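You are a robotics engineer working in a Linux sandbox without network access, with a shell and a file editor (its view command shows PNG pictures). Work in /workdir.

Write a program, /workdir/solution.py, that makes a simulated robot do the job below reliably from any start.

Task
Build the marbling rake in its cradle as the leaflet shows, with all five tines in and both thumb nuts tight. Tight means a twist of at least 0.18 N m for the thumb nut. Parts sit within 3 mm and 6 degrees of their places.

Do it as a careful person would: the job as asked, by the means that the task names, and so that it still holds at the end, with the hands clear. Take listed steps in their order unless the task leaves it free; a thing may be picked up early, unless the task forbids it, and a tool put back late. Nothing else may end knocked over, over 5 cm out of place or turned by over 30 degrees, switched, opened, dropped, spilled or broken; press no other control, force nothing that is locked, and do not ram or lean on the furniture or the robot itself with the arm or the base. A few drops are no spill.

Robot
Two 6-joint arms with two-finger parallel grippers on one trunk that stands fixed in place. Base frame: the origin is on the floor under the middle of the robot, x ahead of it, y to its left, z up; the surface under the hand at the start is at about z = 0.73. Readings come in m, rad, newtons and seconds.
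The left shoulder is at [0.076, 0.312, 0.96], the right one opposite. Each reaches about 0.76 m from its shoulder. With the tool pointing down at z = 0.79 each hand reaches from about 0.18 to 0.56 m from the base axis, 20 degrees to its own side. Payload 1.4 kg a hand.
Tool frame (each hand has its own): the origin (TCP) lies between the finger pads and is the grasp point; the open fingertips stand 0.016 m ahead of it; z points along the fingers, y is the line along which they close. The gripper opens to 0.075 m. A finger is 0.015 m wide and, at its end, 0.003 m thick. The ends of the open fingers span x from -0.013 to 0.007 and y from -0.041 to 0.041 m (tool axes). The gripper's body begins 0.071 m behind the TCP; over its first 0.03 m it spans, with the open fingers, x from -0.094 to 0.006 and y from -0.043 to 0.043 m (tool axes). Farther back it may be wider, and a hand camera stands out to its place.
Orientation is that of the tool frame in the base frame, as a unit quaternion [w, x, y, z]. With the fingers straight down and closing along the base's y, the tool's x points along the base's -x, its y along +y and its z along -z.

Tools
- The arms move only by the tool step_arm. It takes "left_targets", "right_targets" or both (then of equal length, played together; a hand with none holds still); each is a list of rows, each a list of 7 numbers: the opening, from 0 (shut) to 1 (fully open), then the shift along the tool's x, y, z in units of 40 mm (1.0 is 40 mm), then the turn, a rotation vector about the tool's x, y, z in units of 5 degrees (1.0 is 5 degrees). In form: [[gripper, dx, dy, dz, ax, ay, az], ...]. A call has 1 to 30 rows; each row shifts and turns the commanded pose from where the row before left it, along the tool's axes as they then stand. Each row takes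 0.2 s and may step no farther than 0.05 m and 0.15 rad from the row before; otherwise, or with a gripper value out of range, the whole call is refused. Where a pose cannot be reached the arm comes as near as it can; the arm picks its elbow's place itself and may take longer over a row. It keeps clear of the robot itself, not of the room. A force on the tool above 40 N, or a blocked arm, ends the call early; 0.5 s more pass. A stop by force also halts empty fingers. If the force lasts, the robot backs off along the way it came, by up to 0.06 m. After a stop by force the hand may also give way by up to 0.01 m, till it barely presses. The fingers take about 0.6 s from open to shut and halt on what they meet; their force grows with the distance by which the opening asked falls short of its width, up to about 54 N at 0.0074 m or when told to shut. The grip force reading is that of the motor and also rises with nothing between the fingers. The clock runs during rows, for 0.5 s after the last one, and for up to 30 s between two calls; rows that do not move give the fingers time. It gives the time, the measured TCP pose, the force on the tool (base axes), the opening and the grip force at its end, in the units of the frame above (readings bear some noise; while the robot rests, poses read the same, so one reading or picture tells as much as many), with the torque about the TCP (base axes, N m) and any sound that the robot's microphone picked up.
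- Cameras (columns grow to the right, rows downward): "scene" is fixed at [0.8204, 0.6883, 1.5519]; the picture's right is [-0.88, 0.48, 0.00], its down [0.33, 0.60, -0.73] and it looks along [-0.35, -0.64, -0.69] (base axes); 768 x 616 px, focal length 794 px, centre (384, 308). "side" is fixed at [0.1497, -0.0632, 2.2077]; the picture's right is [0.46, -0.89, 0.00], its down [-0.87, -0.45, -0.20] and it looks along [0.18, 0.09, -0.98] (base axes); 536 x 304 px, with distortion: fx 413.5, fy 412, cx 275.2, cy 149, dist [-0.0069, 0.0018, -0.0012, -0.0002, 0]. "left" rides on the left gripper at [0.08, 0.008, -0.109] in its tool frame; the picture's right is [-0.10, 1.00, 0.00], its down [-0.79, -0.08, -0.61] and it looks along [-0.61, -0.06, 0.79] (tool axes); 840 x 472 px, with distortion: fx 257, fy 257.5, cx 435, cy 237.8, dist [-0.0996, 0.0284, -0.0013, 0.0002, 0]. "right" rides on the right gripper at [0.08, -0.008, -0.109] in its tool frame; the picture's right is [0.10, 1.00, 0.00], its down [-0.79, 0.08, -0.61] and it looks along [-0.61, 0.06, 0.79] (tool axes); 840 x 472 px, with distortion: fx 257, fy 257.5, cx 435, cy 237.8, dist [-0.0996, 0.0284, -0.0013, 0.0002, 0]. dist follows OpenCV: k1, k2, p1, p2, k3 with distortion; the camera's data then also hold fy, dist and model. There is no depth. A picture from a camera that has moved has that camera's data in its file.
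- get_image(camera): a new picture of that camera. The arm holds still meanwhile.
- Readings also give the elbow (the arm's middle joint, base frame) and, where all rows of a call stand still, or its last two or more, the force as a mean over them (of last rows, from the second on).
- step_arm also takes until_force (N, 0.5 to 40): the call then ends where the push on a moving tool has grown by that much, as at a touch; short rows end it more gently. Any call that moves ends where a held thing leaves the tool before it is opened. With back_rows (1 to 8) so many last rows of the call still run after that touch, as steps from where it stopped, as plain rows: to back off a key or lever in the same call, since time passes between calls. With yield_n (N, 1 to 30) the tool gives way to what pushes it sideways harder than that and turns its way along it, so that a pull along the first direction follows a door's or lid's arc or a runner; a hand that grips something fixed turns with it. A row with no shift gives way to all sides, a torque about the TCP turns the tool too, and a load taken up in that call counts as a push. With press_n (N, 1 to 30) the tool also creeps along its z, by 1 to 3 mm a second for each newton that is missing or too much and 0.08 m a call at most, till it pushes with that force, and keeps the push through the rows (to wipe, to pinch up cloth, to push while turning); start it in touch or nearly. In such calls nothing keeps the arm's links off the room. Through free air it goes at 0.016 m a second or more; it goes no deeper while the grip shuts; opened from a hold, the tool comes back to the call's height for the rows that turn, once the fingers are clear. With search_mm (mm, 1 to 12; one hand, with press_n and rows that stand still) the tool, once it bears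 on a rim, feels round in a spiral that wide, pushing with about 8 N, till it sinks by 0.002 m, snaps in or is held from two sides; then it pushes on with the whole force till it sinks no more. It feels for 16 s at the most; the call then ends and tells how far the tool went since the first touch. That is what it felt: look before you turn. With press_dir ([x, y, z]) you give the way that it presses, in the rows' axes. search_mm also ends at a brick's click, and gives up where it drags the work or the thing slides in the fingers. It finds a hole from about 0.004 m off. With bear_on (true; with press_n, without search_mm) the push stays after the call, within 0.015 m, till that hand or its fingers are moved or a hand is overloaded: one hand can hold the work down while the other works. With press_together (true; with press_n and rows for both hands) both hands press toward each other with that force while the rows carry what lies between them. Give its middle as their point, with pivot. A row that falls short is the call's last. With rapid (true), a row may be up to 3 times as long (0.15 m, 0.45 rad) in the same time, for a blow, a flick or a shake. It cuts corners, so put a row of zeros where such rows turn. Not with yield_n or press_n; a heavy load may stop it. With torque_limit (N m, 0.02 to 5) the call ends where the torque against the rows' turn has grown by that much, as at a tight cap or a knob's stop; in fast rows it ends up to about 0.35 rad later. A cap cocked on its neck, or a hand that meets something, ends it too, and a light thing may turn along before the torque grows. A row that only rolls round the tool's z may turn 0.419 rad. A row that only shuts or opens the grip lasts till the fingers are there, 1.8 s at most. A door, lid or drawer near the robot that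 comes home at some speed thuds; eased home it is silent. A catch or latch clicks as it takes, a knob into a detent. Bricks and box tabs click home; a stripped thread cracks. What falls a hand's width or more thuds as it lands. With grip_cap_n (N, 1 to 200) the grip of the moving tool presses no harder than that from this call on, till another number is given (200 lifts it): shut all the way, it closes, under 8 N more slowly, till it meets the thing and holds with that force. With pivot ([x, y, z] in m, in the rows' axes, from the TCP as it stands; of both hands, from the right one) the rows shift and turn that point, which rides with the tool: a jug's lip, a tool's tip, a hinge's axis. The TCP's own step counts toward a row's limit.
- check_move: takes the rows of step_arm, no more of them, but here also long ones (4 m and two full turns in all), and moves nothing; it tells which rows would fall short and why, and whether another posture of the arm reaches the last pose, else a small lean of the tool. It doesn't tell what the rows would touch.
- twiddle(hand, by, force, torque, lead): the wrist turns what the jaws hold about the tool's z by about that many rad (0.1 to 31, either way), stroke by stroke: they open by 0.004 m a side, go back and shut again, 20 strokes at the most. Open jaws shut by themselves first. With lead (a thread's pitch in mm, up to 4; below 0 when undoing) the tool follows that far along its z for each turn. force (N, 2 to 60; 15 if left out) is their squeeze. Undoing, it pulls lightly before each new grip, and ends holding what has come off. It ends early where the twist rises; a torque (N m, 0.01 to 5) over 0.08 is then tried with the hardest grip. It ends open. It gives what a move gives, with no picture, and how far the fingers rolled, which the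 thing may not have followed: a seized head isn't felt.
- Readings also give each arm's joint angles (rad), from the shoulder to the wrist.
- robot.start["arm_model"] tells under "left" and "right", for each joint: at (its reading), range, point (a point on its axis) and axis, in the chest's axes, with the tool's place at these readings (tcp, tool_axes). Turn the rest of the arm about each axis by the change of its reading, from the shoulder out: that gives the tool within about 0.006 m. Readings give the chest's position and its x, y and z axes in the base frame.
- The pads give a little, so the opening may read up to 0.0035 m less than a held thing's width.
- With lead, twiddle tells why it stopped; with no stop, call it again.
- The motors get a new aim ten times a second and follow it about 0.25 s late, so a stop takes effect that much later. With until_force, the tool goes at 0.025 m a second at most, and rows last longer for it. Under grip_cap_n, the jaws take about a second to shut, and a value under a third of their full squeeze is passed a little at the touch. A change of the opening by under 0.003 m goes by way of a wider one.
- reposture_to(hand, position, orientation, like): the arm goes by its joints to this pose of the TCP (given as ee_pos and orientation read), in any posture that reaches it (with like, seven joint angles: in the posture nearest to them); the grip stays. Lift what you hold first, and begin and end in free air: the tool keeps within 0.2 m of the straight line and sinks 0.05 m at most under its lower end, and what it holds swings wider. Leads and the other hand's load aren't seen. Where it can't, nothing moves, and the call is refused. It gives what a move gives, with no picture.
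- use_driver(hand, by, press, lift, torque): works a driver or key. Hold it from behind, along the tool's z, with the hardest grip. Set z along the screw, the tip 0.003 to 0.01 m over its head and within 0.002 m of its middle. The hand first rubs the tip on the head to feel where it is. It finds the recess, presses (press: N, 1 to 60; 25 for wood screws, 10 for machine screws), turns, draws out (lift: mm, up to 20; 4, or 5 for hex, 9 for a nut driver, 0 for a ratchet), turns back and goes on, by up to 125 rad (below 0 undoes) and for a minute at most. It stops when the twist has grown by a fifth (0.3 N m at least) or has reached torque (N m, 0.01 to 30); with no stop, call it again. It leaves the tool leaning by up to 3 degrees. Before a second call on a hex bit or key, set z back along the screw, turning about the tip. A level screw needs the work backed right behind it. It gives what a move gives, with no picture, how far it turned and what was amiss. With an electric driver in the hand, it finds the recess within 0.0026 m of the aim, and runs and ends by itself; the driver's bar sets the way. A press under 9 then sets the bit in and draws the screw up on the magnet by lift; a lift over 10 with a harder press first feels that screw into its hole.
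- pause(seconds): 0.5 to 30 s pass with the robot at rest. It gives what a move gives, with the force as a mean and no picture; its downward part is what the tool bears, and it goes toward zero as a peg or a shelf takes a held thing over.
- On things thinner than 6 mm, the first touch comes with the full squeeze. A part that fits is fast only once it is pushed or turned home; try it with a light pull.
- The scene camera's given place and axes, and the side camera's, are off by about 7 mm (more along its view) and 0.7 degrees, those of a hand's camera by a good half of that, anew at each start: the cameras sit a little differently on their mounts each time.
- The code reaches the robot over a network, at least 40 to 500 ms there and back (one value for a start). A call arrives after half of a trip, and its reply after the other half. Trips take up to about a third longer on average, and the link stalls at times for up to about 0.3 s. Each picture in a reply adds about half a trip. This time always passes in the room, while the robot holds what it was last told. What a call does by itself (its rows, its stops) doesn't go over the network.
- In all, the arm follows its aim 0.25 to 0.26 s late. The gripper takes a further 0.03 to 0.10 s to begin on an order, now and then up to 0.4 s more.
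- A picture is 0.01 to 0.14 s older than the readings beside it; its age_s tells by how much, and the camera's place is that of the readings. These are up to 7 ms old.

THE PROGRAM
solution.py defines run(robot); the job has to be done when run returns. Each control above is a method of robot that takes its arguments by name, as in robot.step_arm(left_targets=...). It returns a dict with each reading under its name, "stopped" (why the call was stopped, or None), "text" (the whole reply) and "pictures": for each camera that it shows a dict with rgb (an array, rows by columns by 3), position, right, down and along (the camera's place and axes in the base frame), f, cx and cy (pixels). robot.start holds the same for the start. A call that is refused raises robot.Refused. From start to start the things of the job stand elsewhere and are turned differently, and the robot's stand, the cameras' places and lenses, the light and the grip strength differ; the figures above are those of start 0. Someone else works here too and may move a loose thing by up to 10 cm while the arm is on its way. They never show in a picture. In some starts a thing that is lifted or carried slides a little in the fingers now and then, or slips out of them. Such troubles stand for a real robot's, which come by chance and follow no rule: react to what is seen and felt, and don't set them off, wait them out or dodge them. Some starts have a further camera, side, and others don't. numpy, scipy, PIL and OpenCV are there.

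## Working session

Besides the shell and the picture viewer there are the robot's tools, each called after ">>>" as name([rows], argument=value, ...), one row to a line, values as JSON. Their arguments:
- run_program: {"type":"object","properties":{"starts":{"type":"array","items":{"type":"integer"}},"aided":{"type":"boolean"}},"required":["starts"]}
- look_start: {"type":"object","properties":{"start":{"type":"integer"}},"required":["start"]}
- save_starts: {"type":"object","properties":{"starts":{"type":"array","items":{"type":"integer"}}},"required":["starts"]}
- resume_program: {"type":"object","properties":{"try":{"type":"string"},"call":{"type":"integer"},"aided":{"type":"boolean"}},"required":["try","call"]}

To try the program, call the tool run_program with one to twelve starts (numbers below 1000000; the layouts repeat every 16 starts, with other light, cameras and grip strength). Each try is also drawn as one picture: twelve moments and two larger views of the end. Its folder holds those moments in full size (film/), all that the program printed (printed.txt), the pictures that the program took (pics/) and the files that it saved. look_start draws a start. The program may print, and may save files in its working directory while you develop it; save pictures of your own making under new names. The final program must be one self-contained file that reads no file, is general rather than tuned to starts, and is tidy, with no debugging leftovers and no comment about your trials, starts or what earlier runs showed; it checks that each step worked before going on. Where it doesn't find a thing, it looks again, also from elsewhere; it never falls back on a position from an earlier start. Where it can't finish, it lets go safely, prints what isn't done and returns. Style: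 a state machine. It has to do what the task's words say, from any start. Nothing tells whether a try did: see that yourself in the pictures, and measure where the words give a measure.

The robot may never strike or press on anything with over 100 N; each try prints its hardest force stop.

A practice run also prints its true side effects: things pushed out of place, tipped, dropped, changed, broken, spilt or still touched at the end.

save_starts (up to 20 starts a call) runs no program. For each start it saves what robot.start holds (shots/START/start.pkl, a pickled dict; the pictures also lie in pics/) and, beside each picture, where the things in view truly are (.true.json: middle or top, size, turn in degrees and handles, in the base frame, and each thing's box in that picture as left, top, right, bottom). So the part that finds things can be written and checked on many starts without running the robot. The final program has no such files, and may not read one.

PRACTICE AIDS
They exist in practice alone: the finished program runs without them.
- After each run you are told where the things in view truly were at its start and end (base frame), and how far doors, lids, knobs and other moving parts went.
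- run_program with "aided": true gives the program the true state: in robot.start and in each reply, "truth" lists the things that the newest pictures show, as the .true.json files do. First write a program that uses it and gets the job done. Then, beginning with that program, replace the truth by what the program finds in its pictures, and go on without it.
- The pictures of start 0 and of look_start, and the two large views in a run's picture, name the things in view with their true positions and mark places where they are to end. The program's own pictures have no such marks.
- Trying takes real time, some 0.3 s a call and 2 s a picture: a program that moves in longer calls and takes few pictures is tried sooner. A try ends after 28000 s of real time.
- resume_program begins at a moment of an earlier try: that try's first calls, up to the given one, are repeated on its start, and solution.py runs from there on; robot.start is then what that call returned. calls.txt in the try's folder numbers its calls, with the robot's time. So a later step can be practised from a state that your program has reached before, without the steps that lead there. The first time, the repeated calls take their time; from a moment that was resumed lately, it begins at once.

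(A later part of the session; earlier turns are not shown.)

View /workdir/v/a.png

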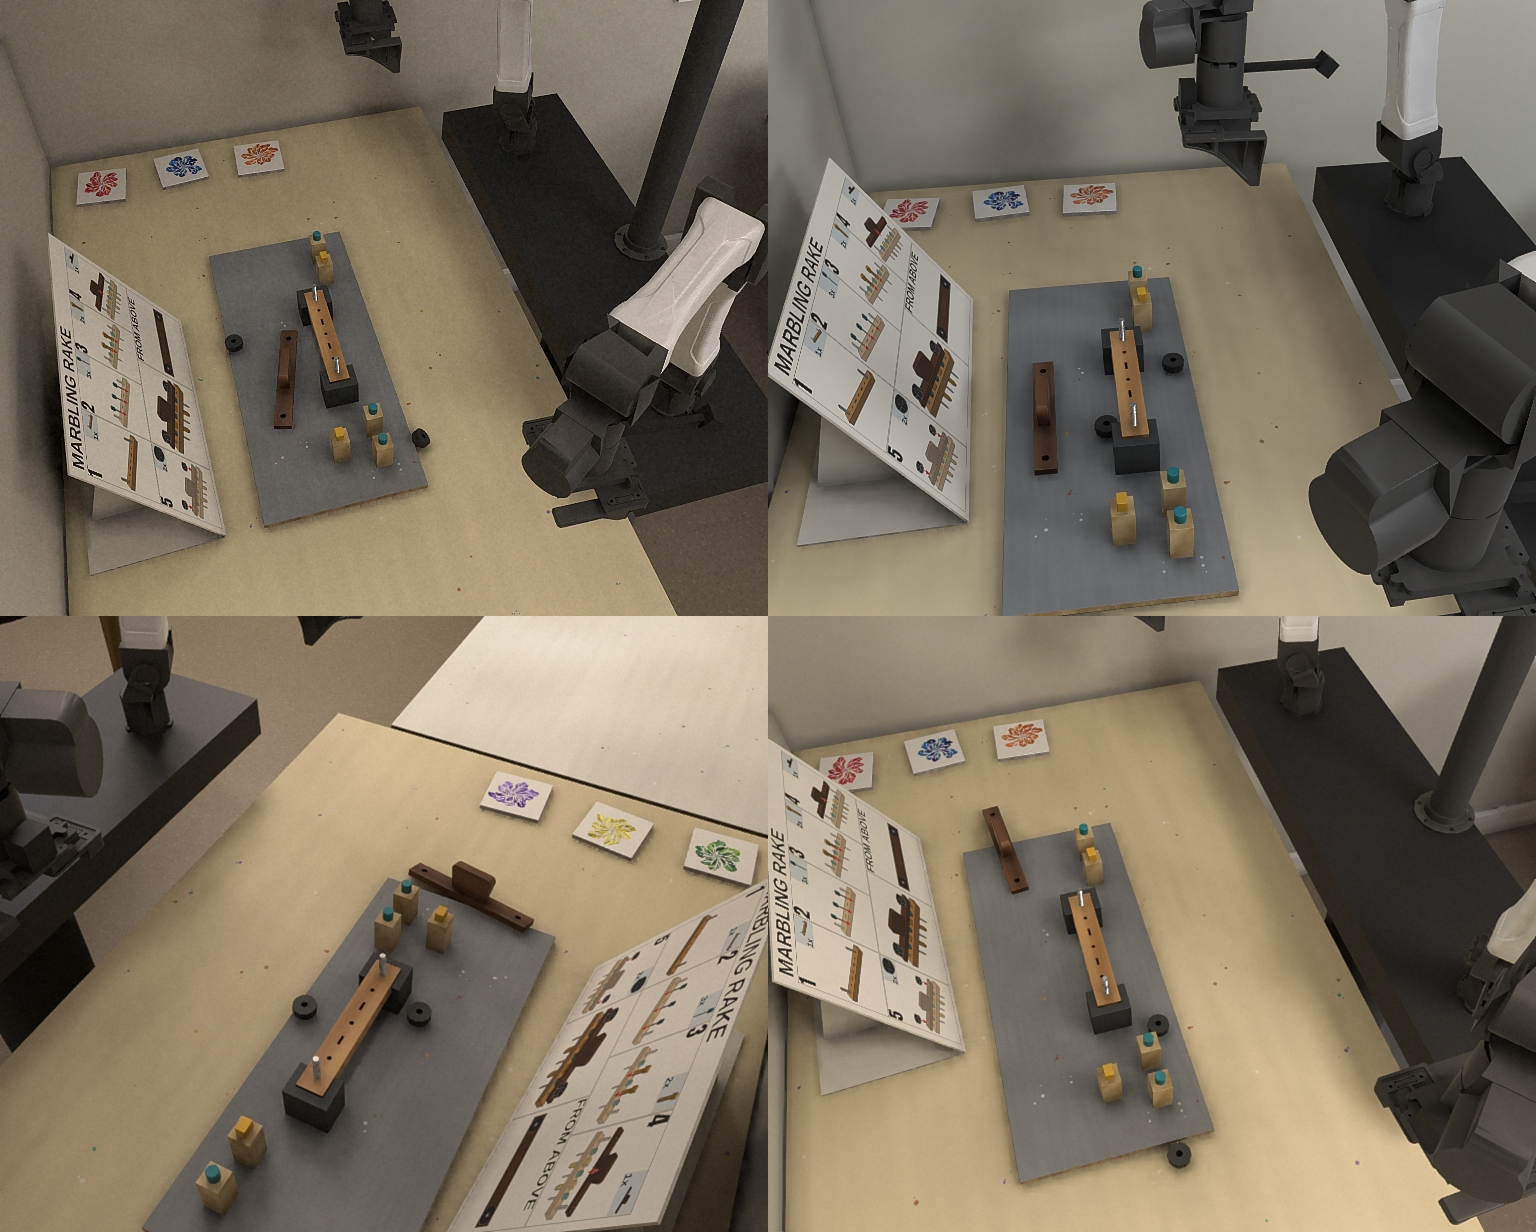

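View /workdir/v/b.png

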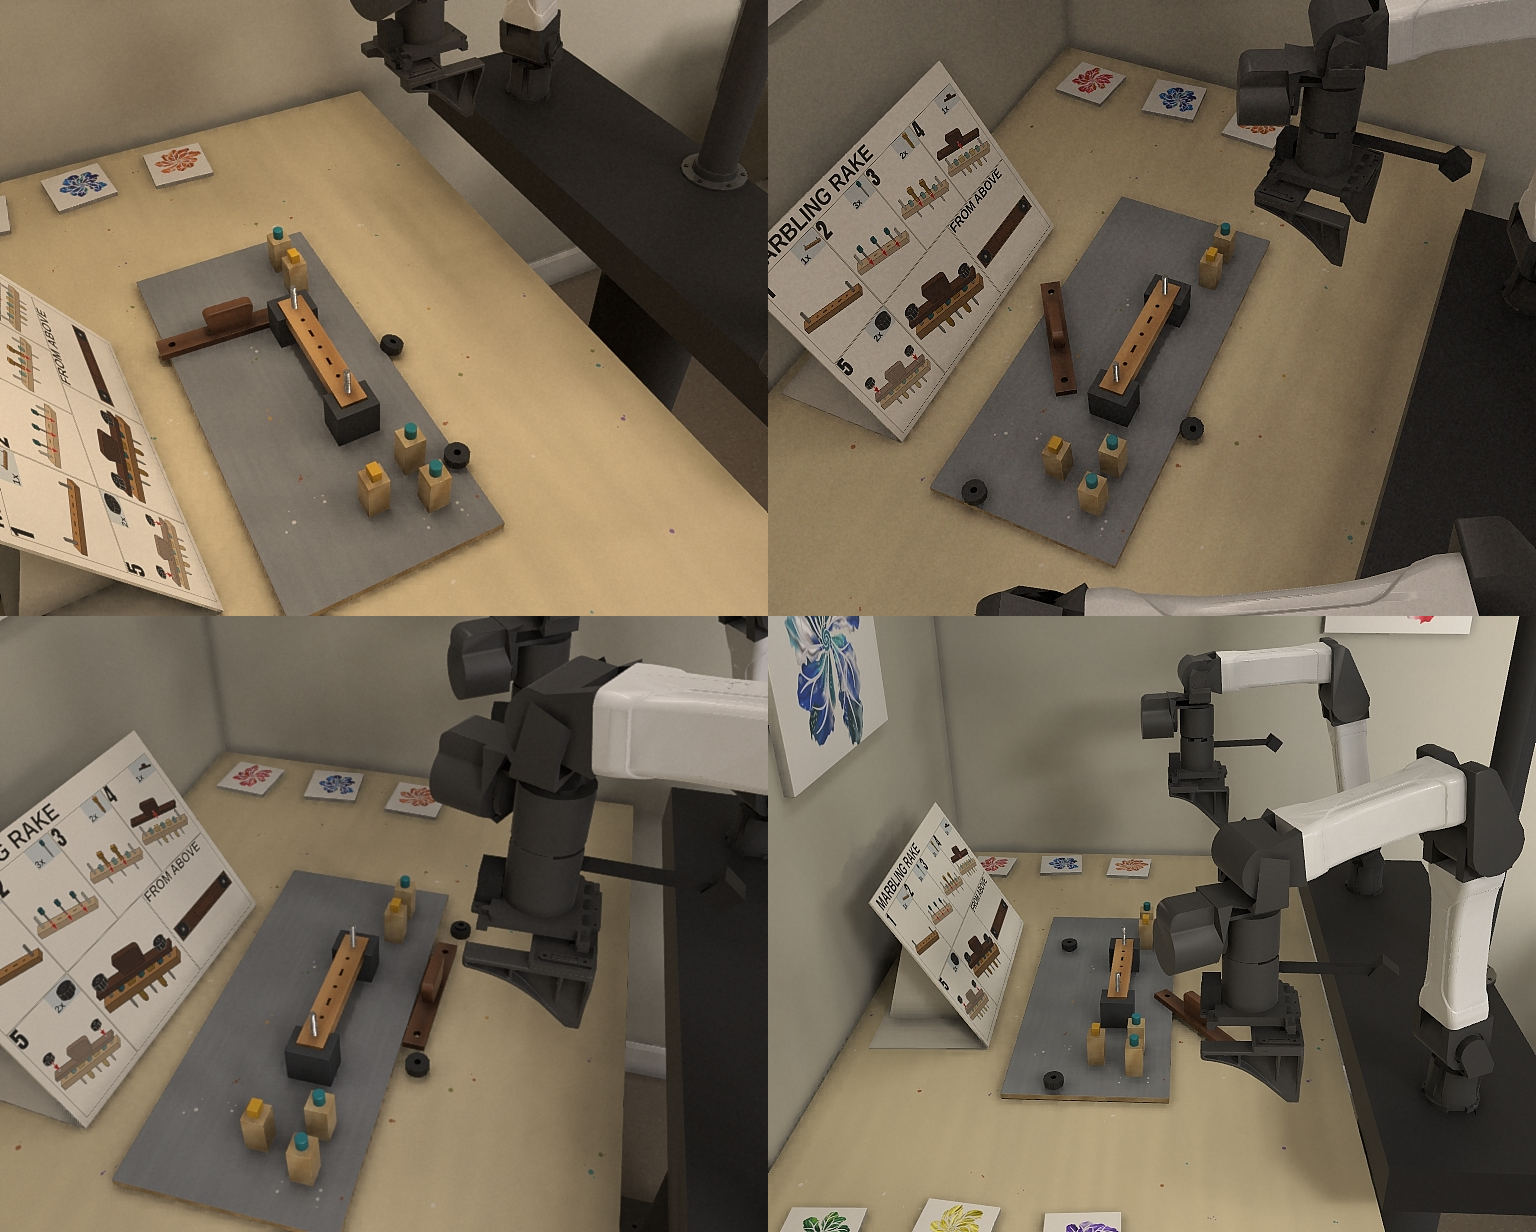

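View /workdir/v/c.png

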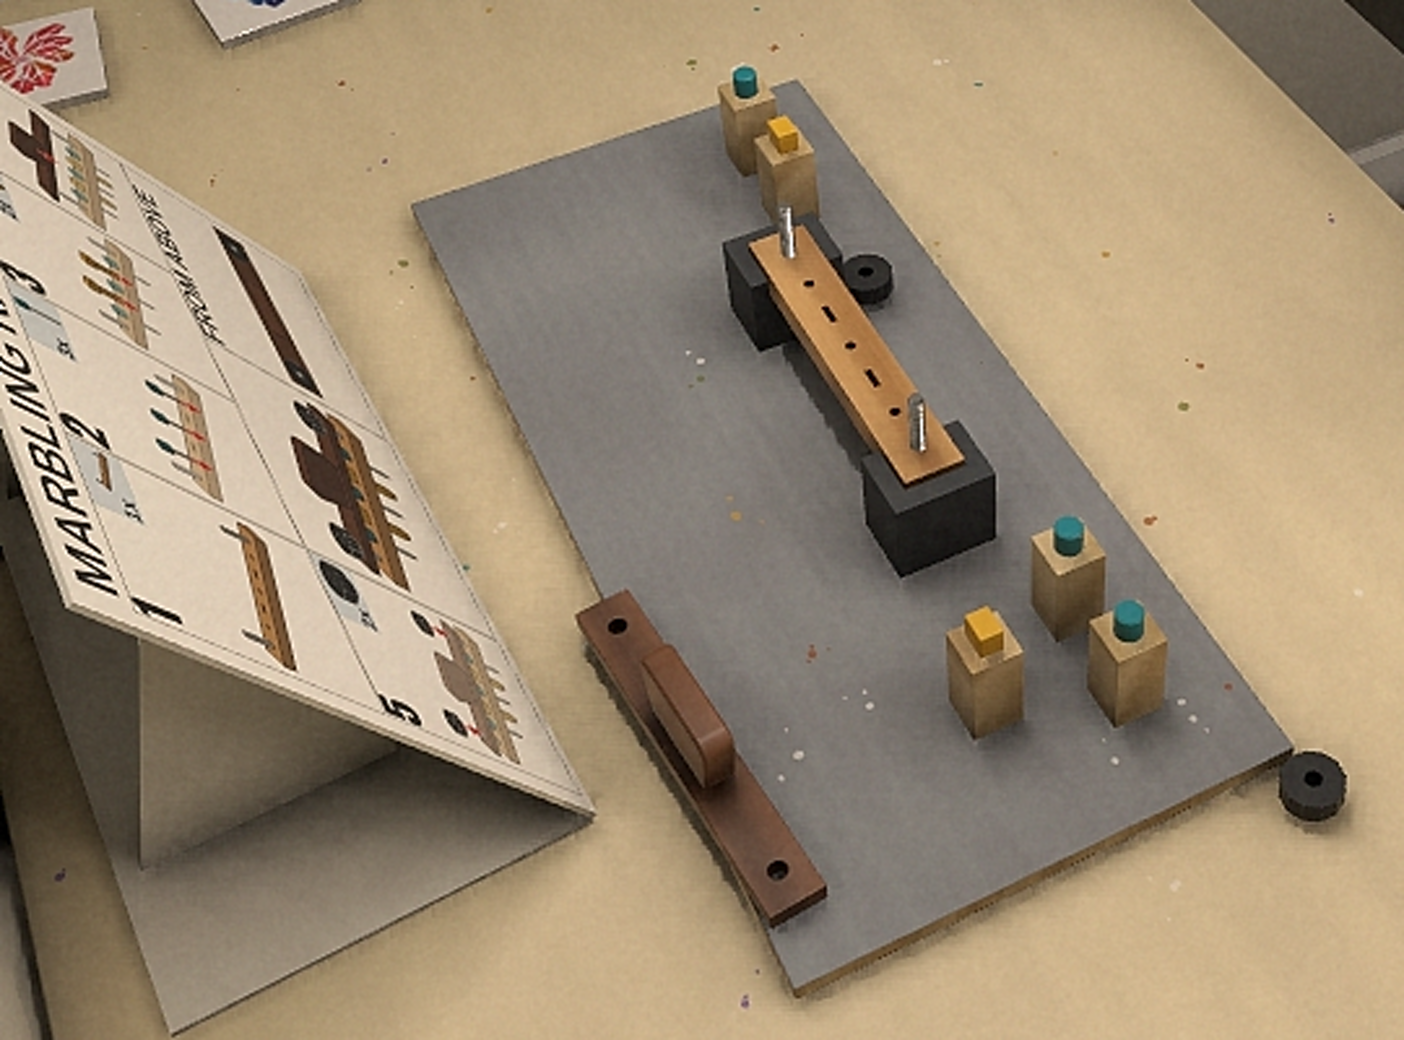

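```bash
cd /workdir; python3 - <<'E'
import cv2, numpy as np
i=cv2.imread('/workdir/shots/7/pics/000_scene.png')
src=np.float32([[-60,300],[171,62],[288,230],[135,440]])
src=np.float32([[-31,270],[171,62],[288,230],[135,440]])
dst=np.float32([[0,0],[1400,0],[1400,900],[0,900]])
H=cv2.getPerspectiveTransform(src,dst)
cv2.imwrite('v/a.png',cv2.warpPerspective(i,H,(1400,900),flags=cv2.INTER_CUBIC))
E
```

```text
(no output)
```

View /workdir/v/a.png

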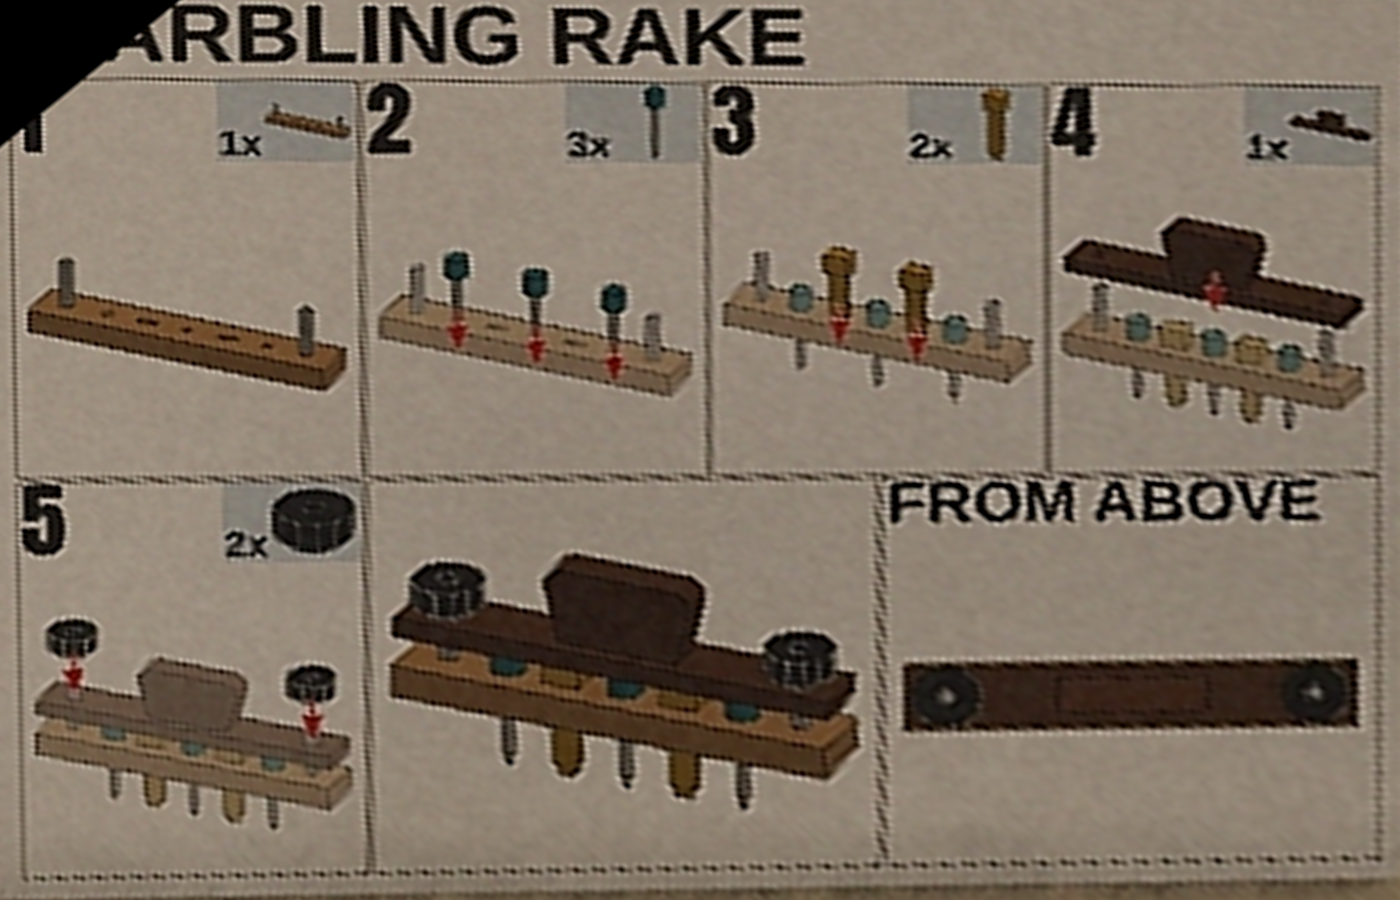

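>>> look_start(start=2)

```text
time_s: 0.0
left_ee_pos: [0.2899, 0.4178, 0.997]
left_orientation: [-0.004, -0.001, 1.0, 0.004]
left_ft_force: [0.2, -0.5, -0.8]
left_torque: [-0.05, -0.02, 0.0]
left_width: 0.0751
left_grasp_force: 0.0
left_joint angles: [-0.401, 0.105, 0.0, 1.649, 1.393, 1.583, -0.4]
left_elbow: [0.104, 0.3191, 1.2229]
right_ee_pos: [0.3246, -0.2229, 0.9983]
right_orientation: [-0.001, -0.001, 1.0, 0.004]
right_ft_force: [0.3, -0.5, 0.4]
right_torque: [-0.05, 0.0, 0.0]
right_width: 0.0751
right_grasp_force: 0.0
right_joint angles: [0.241, 0.176, 0.0, 1.56, 1.405, 1.562, 0.239]
right_elbow: [0.124, -0.2842, 1.22]
chest position: [0.0001, 0.0002, 0.9599]
chest axes: [[1.0, -0.0004, 0.0], [0.0004, 1.0, 0.0], [0.0, 0.0, 1.0]]
pictures: runs/002_start2/pics/000_scene.png, runs/002_start2/pics/000_right.png, runs/002_start2/pics/000_left.png, runs/002_start2/pics/000_side.png
```

View /workdir/runs/002_start2/pics/000_scene.png

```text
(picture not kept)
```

```bash
cd /workdir; cat > kin.py <<'E'
import numpy as np, pickle
from scipy.spatial.transform import Rotation as Rot
def rv(v): return Rot.from_rotvec(v).as_matrix()
class Kin:
    def __init__(s,m,chest=(0,0,0.96)):
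        k=[0,1,3,4,5,6]
        s.at=np.array(m['at'])[k]; s.rng=np.array(m['range'])[k]; s.pt=np.array(m['point'])[k]+chest; s.ax=np.array(m['axis'])[k]
        s.ax/=np.linalg.norm(s.ax,axis=1)[:,None]
        s.tcp=np.array(m['tcp'])+chest; s.R=np.array(m['tool_axes']).T
        u,_,v=np.linalg.svd(s.R); s.R=u@v
    def fk(s,q):
        R=np.eye(3); t=np.zeros(3); P=[];A=[]
        for i in range(6):
            P.append(R@s.pt[i]+t); A.append(R@s.ax[i])
            Ri=rv(s.ax[i]*(q[i]-s.at[i])); t=t+R@(s.pt[i]-Ri@s.pt[i]); R=R@Ri
        p=R@s.tcp+t; P=np.array(P);A=np.array(A)
        J=np.vstack([np.cross(A,p-P).T,A.T])
        return p,R@s.R,J,P
    def ik(s,p,R,q=None):
        q=s.at.copy() if q is None else q.copy()
        for _ in range(100):
            p0,R0,J,_=s.fk(q)
            e=np.r_[p-p0,0.2*Rot.from_matrix(R@R0.T).as_rotvec()]
            J=J.copy();J[3:]*=0.2
            if np.linalg.norm(e)<1e-5: break
            d=np.linalg.solve(J.T@J+1e-4*np.eye(6),J.T@e); d*=min(1,0.3/np.abs(d).max())
            q=np.clip(q+d,s.rng[:,0],s.rng[:,1])
        return q,np.linalg.norm(e)
R0=np.diag([-1.,1,-1])
def ori(yaw,lean):
    return rv([0,0,np.radians(yaw)])@rv([0,-np.radians(lean),0])@R0
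if __name__=='__main__':
    s=pickle.load(open('shots/0/start.pkl','rb'))
    K=Kin(s['arm_model']['left'])
    print(K.fk(K.at)[:2])
    for nm,p in [('hole mid high',(0.555,0,0.865)),('hole mid low',(0.555,0,0.805)),('hole -.026',(0.555,-0.026,0.865)),('stud far',(0.555,0.028,0.84)),('stud',(0.555,0.078,0.84)),('flat post',(0.58,0.195,0.86)),('post',(0.52,0.165,0.86)),('handle',(0.708,0.154,0.78)),('handle2',(0.677,0.017,0.78)),('nut',(0.712,0.139,0.752))]:
        print(nm,p)
        for lean in (-20,-10,0,10,20,30,40,50):
            row=''
            for yaw in range(-180,181,15):
                q,e=K.ik(np.array(p),ori(yaw,lean))
                row+=' %4.2f'%q[2] if e<1e-3 else '    .'
            print('%3d'%lean,row)
        print('   ',''.join('%5d'%y for y in range(-180,181,15)))
E
python3 kin.py
```

```text
(array([0.2549, 0.4748, 1.0253]), array([[-0.99999486, -0.00162977, -0.00276249],
       [-0.00167075,  0.99988763,  0.0148976 ],
       [ 0.0027379 ,  0.01490214, -0.99988521]]))
hole mid high (0.555, 0, 0.865)
-20     .    .    .    .    .    .    .    .    .    .    .    .    .    .    .    .    .    .    .    .    .    .    .    .    .
-10     .    .    .    .    .    .    .    .    .    .    .    .    .    .    .    .    .    .    .    .    .    .    .    .    .
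  0     .    .    .    .    .    .    .    .    .    .    .    .    .    .    .    .    .    .    .    .    .    .    .    .    .
 10     .    .    .    .    .    .    .    .    .    .    .    .    .    .    .    .    .    .    .    .    .    .    .    .    .
 20     .    .    .    .    .    .    .    .    .    .    .    .    .    .    .    .    .    .    .    .    .    .    .    .    .
 30     .    .    .    .    .    .    .    . 0.64 0.77 0.81 0.76 0.60    .    .    .    .    .    .    .    .    .    .    .    .
 40     .    .    .    .    .    . 0.24 0.89 1.10 1.21 1.24 1.20 1.08 0.84    .    .    .    .    .    .    .    .    .    .    .
 50     .    .    .    .    .    . 0.79 1.18 1.39 1.49 1.52 1.48 1.36 1.14 0.68    .    .    .    .    .    .    .    .    .    .
     -180 -165 -150 -135 -120 -105  -90  -75  -60  -45  -30  -15    0   15   30   45   60   75   90  105  120  135  150  165  180
hole mid low (0.555, 0, 0.805)
-20     .    . 0.46    .    .    .    .    .    .    .    .    .    .    .    .    .    .    . 0.60    .    .    .    .    .    .
-10     .    .    .    .    .    .    .    .    .    .    .    .    .    .    .    .    .    .    .    .    .    .    .    .    .
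  0     .    .    .    .    .    .    .    .    .    .    .    .    .    .    .    .    .    .    .    .    .    .    .    .    .
 10     .    .    .    .    .    .    .    .    .    .    .    .    .    .    .    .    .    .    .    .    .    .    .    .    .
 20     .    .    .    .    .    .    .    .    .    .    .    .    .    .    .    .    .    .    .    .    .    .    .    .    .
 30     .    .    .    .    .    .    . 0.63 0.84 0.94 0.97 0.93 0.82 0.58    .    .    .    .    .    .    .    .    .    .    .
 40     .    .    .    .    .    . 0.66 1.02 1.21 1.30 1.33 1.29 1.18 0.98 0.55    .    .    .    .    .    .    .    .    .    .
 50     .    .    .    .    .    . 0.92 1.26 1.45 1.55 1.58 1.54 1.43 1.22 0.83    .    .    .    .    .    .    .    .    .    .
     -180 -165 -150 -135 -120 -105  -90  -75  -60  -45  -30  -15    0   15   30   45   60   75   90  105  120  135  150  165  180
hole -.026 (0.555, -0.026, 0.865)
-20     .    .    .    .    .    .    .    .    .    .    .    .    .    .    .    .    .    .    .    .    .    .    .    .    .
-10     .    .    .    .    .    .    .    .    .    .    .    .    .    .    .    .    .    .    .    .    .    .    .    .    .
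  0     .    .    .    .    .    .    .    .    .    .    .    .    .    .    .    .    .    .    .    .    .    .    .    .    .
 10     .    .    .    .    .    .    .    .    .    .    .    .    .    .    .    .    .    .    .    .    .    .    .    .    .
 20     .    .    .    .    .    .    .    .    .    .    .    .    .    .    .    .    .    .    .    .    .    .    .    .    .
 30     .    .    .    .    .    .    .    .    . 0.54 0.58 0.46    .    .    .    .    .    .    .    .    .    .    .    .    .
 40     .    .    .    .    .    .    . 0.76 0.99 1.10 1.12 1.06 0.91 0.55    .    .    .    .    .    .    .    .    .    .    .
 50     .    .    .    .    .    . 0.67 1.10 1.31 1.41 1.43 1.38 1.23 0.96    .    .    .    .    .    .    .    .    .    .    .
     -180 -165 -150 -135 -120 -105  -90  -75  -60  -45  -30  -15    0   15   30   45   60   75   90  105  120  135  150  165  180
stud far (0.555, 0.028, 0.84)
-20     .    . 0.75    .    .    .    .    .    .    .    .    .    .    .    .    .    .    . 0.66    .    .    .    .    .    .
-10     .    . 0.24    .    .    .    .    .    .    .    .    .    .    .    .    .    .    .    .    .    .    .    .    .    .
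  0     .    .    .    .    .    .    .    .    .    .    .    .    .    .    .    .    .    .    .    .    .    .    .    .    .
 10     .    .    .    .    .    .    .    .    .    .    .    .    .    .    .    .    .    .    .    .    .    .    .    .    .
 20     .    .    .    .    .    .    .    .    .    .    .    .    .    .    .    .    .    .    .    .    .    .    .    .    .
 30     .    .    .    .    .    .    . 0.71 0.91 1.00 1.04 1.01 0.93 0.75 0.24    .    .    .    .    .    .    .    .    .    .
 40     .    .    .    .    .    . 0.70 1.06 1.25 1.35 1.38 1.36 1.27 1.09 0.78    .    .    .    .    .    .    .    .    .    .
 50     .    .    .    .    .    . 0.93 1.29 1.49 1.60 1.64 1.61 1.51 1.33 1.01    .    .    .    .    .    .    .    .    .    .
     -180 -165 -150 -135 -120 -105  -90  -75  -60  -45  -30  -15    0   15   30   45   60   75   90  105  120  135  150  165  180
stud (0.555, 0.078, 0.84)
-20     .    . 1.10 0.74    .    .    .    .    .    .    .    .    .    .    .    .    .    . 0.84    .    .    .    .    .    .
-10     .    .    . 0.55    .    .    .    .    .    .    .    .    .    .    .    .    .    . 0.65    .    .    .    .    .    .
  0     .    .    .    .    .    .    .    .    .    .    .    .    .    .    .    .    .    .    .    .    .    .    .    .    .
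 10     .    .    .    .    .    .    .    .    .    .    .    .    .    .    .    .    .    .    .    .    .    .    .    .    .
 20     .    .    .    .    .    .    . 0.50 0.67 0.76 0.79 0.79 0.74 0.64 0.44    .    .    .    .    .    .    .    .    .    .
 30     .    .    .    .    .    . 0.64 0.93 1.09 1.19 1.23 1.22 1.17 1.06 0.88 0.54    .    .    .    .    .    .    .    .    .
 40     .    .    .    .    .    . 0.86 1.18 1.37 1.48 1.53 1.52 1.46 1.33 1.12 0.76    .    .    .    .    .    .    .    .    .
 50     .    .    .    .    .    . 1.01 1.37 1.58 1.71 1.76 1.76 1.69 1.54 1.31 0.90    .    .    .    .    .    .    .    .    .
     -180 -165 -150 -135 -120 -105  -90  -75  -60  -45  -30  -15    0   15   30   45   60   75   90  105  120  135  150  165  180
flat post (0.58, 0.195, 0.86)
-20     .    .    . 1.12 0.78    .    .    .    .    .    .    .    .    .    .    .    .    . 0.47 0.98    .    .    .    .    .
-10     .    .    . 0.93 0.63    .    .    .    .    .    .    .    .    .    .    .    .    .    . 0.81    .    .    .    .    .
  0     .    .    .    .    .    .    .    .    .    .    .    .    .    .    .    .    .    .    . 0.50    .    .    .    .    .
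 10     .    .    .    .    .    .    .    .    .    .    .    .    .    .    .    .    .    .    .    .    .    .    .    .    .
 20     .    .    .    .    .    .    . 0.45 0.67 0.79 0.85 0.88 0.87 0.82 0.74 0.58    .    .    .    .    .    .    .    .    .
 30     .    .    .    .    .    .    . 0.80 1.02 1.17 1.25 1.28 1.27 1.21 1.10 0.92 0.62    .    .    .    .    .    .    .    .
 40     .    .    .    .    .    . 0.43 0.99 1.26 1.43 1.53 1.57 1.56 1.49 1.36 1.14 0.78    .    .    .    .    .    .    .    .
 50     .    .    .    .    .    . 0.49 1.14 1.46 1.65 1.76 1.81 1.79 1.71 1.56 1.31 0.89    .    .    .    .    .    .    .    .
     -180 -165 -150 -135 -120 -105  -90  -75  -60  -45  -30  -15    0   15   30   45   60   75   90  105  120  135  150  165  180
post (0.52, 0.165, 0.86)
-20     .    .    . 1.42 1.18 0.86    .    .    .    .    .    .    .    .    .    .    . 0.93 1.23 1.46    .    .    .    .    .
-10     .    .    . 1.31 1.14 0.92 0.62    .    .    .    .    .    .    .    .    . 0.69 0.97 1.17 1.34    .    .    .    .    .
  0     .    .    . 1.17 1.07 0.96 0.83 0.68 0.50    .    .    .    .    . 0.54 0.71 0.86 0.98 1.09 1.18    .    .    .    .    .
 10     .    .    . 0.98 0.98 0.98 0.97 0.97 0.97 0.96 0.96 0.96 0.96 0.96 0.97 0.97 0.97 0.98 0.98    .    .    .    .    .    .
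 20     .    .    .    . 0.85 0.97 1.08 1.17 1.24 1.29 1.32 1.33 1.32 1.28 1.23 1.16 1.06 0.95 0.83    .    .    .    .    .    .
 30     .    .    .    .    . 0.95 1.16 1.33 1.46 1.55 1.60 1.61 1.59 1.54 1.44 1.31 1.13 0.91    .    .    .    .    .    .    .
 40     .    .    .    .    . 0.90 1.23 1.47 1.65 1.77 1.84 1.86 1.83 1.75 1.62 1.43 1.18 0.83    .    .    .    .    .    .    .
 50     .    .    .    .    . 0.80 1.27 1.59 1.81 1.96 2.04 2.06 2.03 1.94 1.78 1.54 1.20    .    .    .    .    .    .    .    .
     -180 -165 -150 -135 -120 -105  -90  -75  -60  -45  -30  -15    0   15   30   45   60   75   90  105  120  135  150  165  180
handle (0.708, 0.154, 0.78)
-20     .    .    .    .    .    .    .    .    .    .    .    .    .    .    .    .    .    .    .    .    .    .    .    .    .
-10     .    .    .    .    .    .    .    .    .    .    .    .    .    .    .    .    .    .    .    .    .    .    .    .    .
  0     .    .    .    .    .    .    .    .    .    .    .    .    .    .    .    .    .    .    .    .    .    .    .    .    .
 10     .    .    .    .    .    .    .    .    .    .    .    .    .    .    .    .    .    .    .    .    .    .    .    .    .
 20     .    .    .    .    .    .    .    .    .    .    .    .    .    .    .    .    .    .    .    .    .    .    .    .    .
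 30     .    .    .    .    .    .    .    .    .    .    .    .    .    .    .    .    .    .    .    .    .    .    .    .    .
 40     .    .    .    .    .    .    .    .    .    .    .    .    .    .    .    .    .    .    .    .    .    .    .    .    .
 50     .    .    .    .    .    .    .    .    . 0.49 0.81 0.90 0.85 0.64    .    .    .    .    .    .    .    .    .    .    .
     -180 -165 -150 -135 -120 -105  -90  -75  -60  -45  -30  -15    0   15   30   45   60   75   90  105  120  135  150  165  180
handle2 (0.677, 0.017, 0.78)
-20     .    .    .    .    .    .    .    .    .    .    .    .    .    .    .    .    .    .    .    .    .    .    .    .    .
-10     .    .    .    .    .    .    .    .    .    .    .    .    .    .    .    .    .    .    .    .    .    .    .    .    .
  0     .    .    .    .    .    .    .    .    .    .    .    .    .    .    .    .    .    .    .    .    .    .    .    .    .
 10     .    .    .    .    .    .    .    .    .    .    .    .    .    .    .    .    .    .    .    .    .    .    .    .    .
 20     .    .    .    .    .    .    .    .    .    .    .    .    .    .    .    .    .    .    .    .    .    .    .    .    .
 30     .    .    .    .    .    .    .    .    .    .    .    .    .    .    .    .    .    .    .    .    .    .    .    .    .
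 40     .    .    .    .    .    .    .    .    .    .    .    .    .    .    .    .    .    .    .    .    .    .    .    .    .
 50     .    .    .    .    .    .    .    .    . 0.48 0.68 0.65 0.24    .    .    .    .    .    .    .    .    .    .    .    .
     -180 -165 -150 -135 -120 -105  -90  -75  -60  -45  -30  -15    0   15   30   45   60   75   90  105  120  135  150  165  180
nut (0.712, 0.139, 0.752)
-20     .    .    .    .    .    .    .    .    .    .    .    .    .    .    .    .    .    .    .    .    .    .    .    .    .
-10     .    .    .    .    .    .    .    .    .    .    .    .    .    .    .    .    .    .    .    .    .    .    .    .    .
  0     .    .    .    .    .    .    .    .    .    .    .    .    .    .    .    .    .    .    .    .    .    .    .    .    .
 10     .    .    .    .    .    .    .    .    .    .    .    .    .    .    .    .    .    .    .    .    .    .    .    .    .
 20     .    .    .    .    .    .    .    .    .    .    .    .    .    .    .    .    .    .    .    .    .    .    .    .    .
 30     .    .    .    .    .    .    .    .    .    .    .    .    .    .    .    .    .    .    .    .    .    .    .    .    .
 40     .    .    .    .    .    .    .    .    .    .    .    .    .    .    .    .    .    .    .    .    .    .    .    .    .
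 50     .    .    .    .    .    .    .    .    .    . 0.71 0.80 0.74 0.39    .    .    .    .    .    .    .    .    .    .    .
     -180 -165 -150 -135 -120 -105  -90  -75  -60  -45  -30  -15    0   15   30   45   60   75   90  105  120  135  150  165  180
```

```bash
cd /workdir; mkdir -p exp; cat > exp/lib0.py <<'E'
import numpy as np, pickle, time
from scipy.spatial.transform import Rotation as Rot
def rv(v): return Rot.from_rotvec(v).as_matrix()
def lg(R): return Rot.from_matrix(R).as_rotvec()
def q2R(q): return Rot.from_quat([q[1],q[2],q[3],q[0]]).as_matrix()
R0=np.diag([-1.,1,-1])
def ori(yaw,lean):
    return rv([0,0,np.radians(yaw)])@rv([0,-np.radians(lean),0])@R0
class Arm:
    def __init__(s,robot,side,log):
        s.r=robot;s.side=side;s.log=log;s.last=robot.start;s.g=1.0
        s.cp,s.cR=s.pose()
    def pose(s): return np.array(s.last[s.side+'_ee_pos']),q2R(s.last[s.side+'_orientation'])
    def rows(s,p,R,step=0.03,astep=0.12,n=None):
        w=lg(s.cR.T@R); d=p-s.cp
        n=n or int(max(1,np.ceil(np.linalg.norm(d)/step),np.ceil(np.linalg.norm(w)/astep)))
        rows=[];Rc=s.cR
        for i in range(n):
            rows.append([s.g,*(Rc.T@d/n/0.04),*(np.degrees(w/n)/5)]); Rc=Rc@rv(w/n)
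        return [[float(x) for x in r] for r in rows]
    def go(s,p,R,tag='',hold=0,**k):
        p=np.array(p,float)
        kw={a:k.pop(a) for a in ('step','astep','n') if a in k}
        rows=s.rows(p,R,**kw)+[[s.g,0,0,0,0,0,0]]*hold
        t=time.time()
        s.last=s.r.step_arm(**{s.side+'_targets':rows},**k)
        s.cp,s.cR=p,R
        m,M=s.pose()
        print(tag,s.side,'t',s.last['time_s'],'cmd',p.round(4),'err mm',((m-p)*1000).round(1),'deg',np.degrees(lg(M@R.T)).round(2),'q',s.last[s.side+'_joint angles'],'F',s.last[s.side+'_ft_force'],s.last[s.side+'_torque'],s.last[s.side+'_width'],s.last['stopped'],list(s.last.get('pictures',{})),'real %.1f'%(time.time()-t))
        s.log.append(dict(kind='go',tag=tag,side=s.side,p=p,R=R,rows=rows,rep={k:v for k,v in s.last.items() if k!='pictures'}))
        return s.last
    def pic(s,tag='',cam=None):
        cam=cam or s.side
        t=time.time()
        r=s.r.get_image(camera=cam)
        print('pic',tag,list(r), 'real %.1f'%(time.time()-t))
        s.log.append(dict(kind='pic',tag=tag,side=s.side,cam=cam,rep={k:v for k,v in r.items() if k!='pictures'},last={k:v for k,v in s.last.items() if k!='pictures'},pic=dict(r['pictures'][cam])))
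        return r
E
cat exp/lib0.py > solution.py; cat >> solution.py <<'E'
def run(robot):
    log=[]
    L=Arm(robot,'left',log)
    print([a for a in dir(robot) if not a.startswith('__')])
    r=L.go([0.40,0.25,0.98],ori(0,10),'a')
    print(r['text'])
    for i in range(3): L.go(L.cp,L.cR,'still')
    r=L.pic('over'); print(r['text'])
    L.go([0.50,0.10,0.95],ori(-20,25),'b'); L.pic('b')
    L.go([0.555,0.03,0.87],ori(0,38),'c'); L.pic('c')
    for ax in range(3):
        for d in (2,2,2,2,-2,-2,-2,-2,-2,-2,-2,-2,2,2,2,2):
            e=np.zeros(3);e[ax]=d/1000
            L.go(L.cp+e,L.cR,'h%d'%ax)
    L.pic('c2')
    L.g=0.0
    L.go(L.cp,L.cR,'shut'); L.pic('shut')
    L.pic('scene','scene')
    L.g=0.4
    L.go([0.52,0.165,0.87],ori(0,35),'d'); L.pic('d')
    L.go([0.40,0.25,0.98],ori(0,10),'a')
    pickle.dump(log,open('log.pkl','wb'))
E
```

```text
(no output)
```

>>> run_program(starts=[0])

```text
start 0: the program ran to its end; ended at 68 s after 64 calls; force stops 0; side effects: none; picture: runs/003_start0/film.png
truly, at the start (base frame, m): round tine middle [0.52, 0.22, 0.775], turned -90.0 degrees; round tine middle [0.52, 0.165, 0.775], turned -90.0 degrees; round tine middle [0.52, -0.22, 0.775], turned -90.0 degrees; flat tine middle [0.58, 0.195, 0.775], turned -90.0 degrees; flat tine middle [0.52, -0.165, 0.775], turned -90.0 degrees; handle bar middle [0.708, 0.154, 0.765], turned 96.0 degrees; thumb nut middle [0.47, 0.301, 0.738], turned 100.0 degrees; thumb nut middle [0.51, -0.082, 0.749], turned -36.0 degrees; orange poured coaster middle [0.575, -0.54, 0.734], turned -93.0 degrees; purple poured coaster middle [0.565, 0.545, 0.734], turned -86.0 degrees
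truly, at the end (base frame, m): round tine middle [0.52, 0.22, 0.775], turned -90.0 degrees; round tine middle [0.52, 0.165, 0.775], turned -90.0 degrees; round tine middle [0.52, -0.22, 0.775], turned -90.0 degrees; flat tine middle [0.58, 0.195, 0.775], turned -90.0 degrees; flat tine middle [0.52, -0.165, 0.775], turned -90.0 degrees; handle bar middle [0.708, 0.154, 0.765], turned 96.0 degrees; thumb nut middle [0.47, 0.301, 0.738], turned 100.0 degrees; thumb nut middle [0.51, -0.082, 0.749], turned -36.0 degrees; rake head middle [0.555, 0.0, 0.804], turned -90.0 degrees; rake parts board middle [0.59, 0.0, 0.761], turned -90.0 degrees; orange poured coaster middle [0.575, -0.54, 0.734], turned -93.0 degrees; purple poured coaster middle [0.565, 0.545, 0.734], turned -86.0 degrees
67, 0.848, 0.0, 1.143, 0.572, 1.908, 0.468] F [8.6, -6.9, 0.8] [0.02, 0.11, 0.0] 0.075 None [] real 0.9
h2 left t 53.3 cmd [0.555 0.03  0.868] err mm [-1.2 -2.  -0.9] deg [0.11 0.19 0.04] q [0.567, 0.848, 0.0, 1.15, 0.565, 1.908, 0.468] F [4.0, -2.3, 0.9] [0.02, 0.03, 0.0] 0.075 None [] real 1.6
h2 left t 54.3 cmd [0.555 0.03  0.866] err mm [-0.9 -1.9  0.4] deg [0.11 0.19 0.04] q [0.567, 0.848, 0.0, 1.154, 0.56, 1.908, 0.468] F [4.0, -2.0, 0.7] [-0.01, 0.03, 0.05] 0.075 None [] real 0.9
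h2 left t 55.3 cmd [0.555 0.03  0.864] err mm [-0.5 -2.1  1.9] deg [-0.04 -0.07  0.11] q [0.567, 0.848, 0.0, 1.155, 0.555, 1.908, 0.468] F [3.7, -3.0, 1.2] [-0.02, 0.04, 0.02] 0.075 None [] real 0.8
h2 left t 56.3 cmd [0.555 0.03  0.862] err mm [ 0.2 -2.7  3.8] deg [-0.15 -0.07  0.07] q [0.567, 0.85, 0.0, 1.157, 0.55, 1.908, 0.468] F [1.6, -2.5, 1.7] [-0.02, 0.0, -0.01] 0.075 None [] real 0.8
h2 left t 57.3 cmd [0.555 0.03  0.864] err mm [ 0.  -2.6  1.9] deg [-0.15 -0.07  0.07] q [0.567, 0.848, 0.0, 1.157, 0.55, 1.908, 0.468] F [2.2, -1.6, 0.6] [0.0, 0.0, 0.03] 0.075 None [] real 0.8
h2 left t 58.4 cmd [0.555 0.03  0.866] err mm [ 0.  -2.5  0. ] deg [-0.04 -0.07  0.11] q [0.567, 0.848, 0.0, 1.157, 0.55, 1.908, 0.468] F [1.9, -1.1, 0.2] [-0.04, 0.0, -0.01] 0.075 None [] real 1.6
h2 left t 59.4 cmd [0.555 0.03  0.868] err mm [ 0.1 -2.3 -2. ] deg [-0.04 -0.07  0.11] q [0.567, 0.848, 0.0, 1.157, 0.552, 1.908, 0.466] F [0.6, -0.9, -0.7] [-0.03, -0.06, 0.01] 0.075 None [] real 0.8
h2 left t 60.4 cmd [0.555 0.03  0.87 ] err mm [-0.9 -1.8 -4.3] deg [0.11 0.08 0.04] q [0.567, 0.848, 0.0, 1.157, 0.557, 1.908, 0.466] F [-1.3, 0.0, -0.1] [-0.04, -0.03, 0.02] 0.075 None [] real 0.8
pic c2 ['stopped', 'text', 'taken', 'pictures'] real 1.8
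shut left t 62.3 cmd [0.555 0.03  0.87 ] err mm [-2.5 -0.6 -5. ] deg [0.22 0.55 0.07] q [0.567, 0.848, 0.0, 1.157, 0.564, 1.908, 0.466] F [-1.9, 2.1, -0.9] [-0.03, -0.01, -0.01] 0.0 None [] real 1.2
pic shut ['stopped', 'text', 'taken', 'pictures'] real 1.7
pic scene ['stopped', 'text', 'taken', 'pictures'] real 2.0
d left t 65.1 cmd [0.52  0.165 0.87 ] err mm [-0.7 -1.7 -5.1] deg [0.4  0.45 0.25] q [0.332, 0.525, 0.0, 1.691, 0.351, 1.766, 0.278] F [7.1, -3.7, -0.3] [0.04, 0.04, 0.05] 0.0301 None [] real 1.6
pic d ['stopped', 'text', 'taken', 'pictures'] real 1.8
a left t 67.8 cmd [0.4  0.25 0.98] err mm [-1.  -0.8 -6.3] deg [0.57 0.82 0.05] q [0.147, 0.293, 0.0, 1.499, 1.194, 1.604, 0.145] F [3.5, -2.9, 0.0] [0.03, -0.09, 0.06] 0.0301 None [] real 1.8
```

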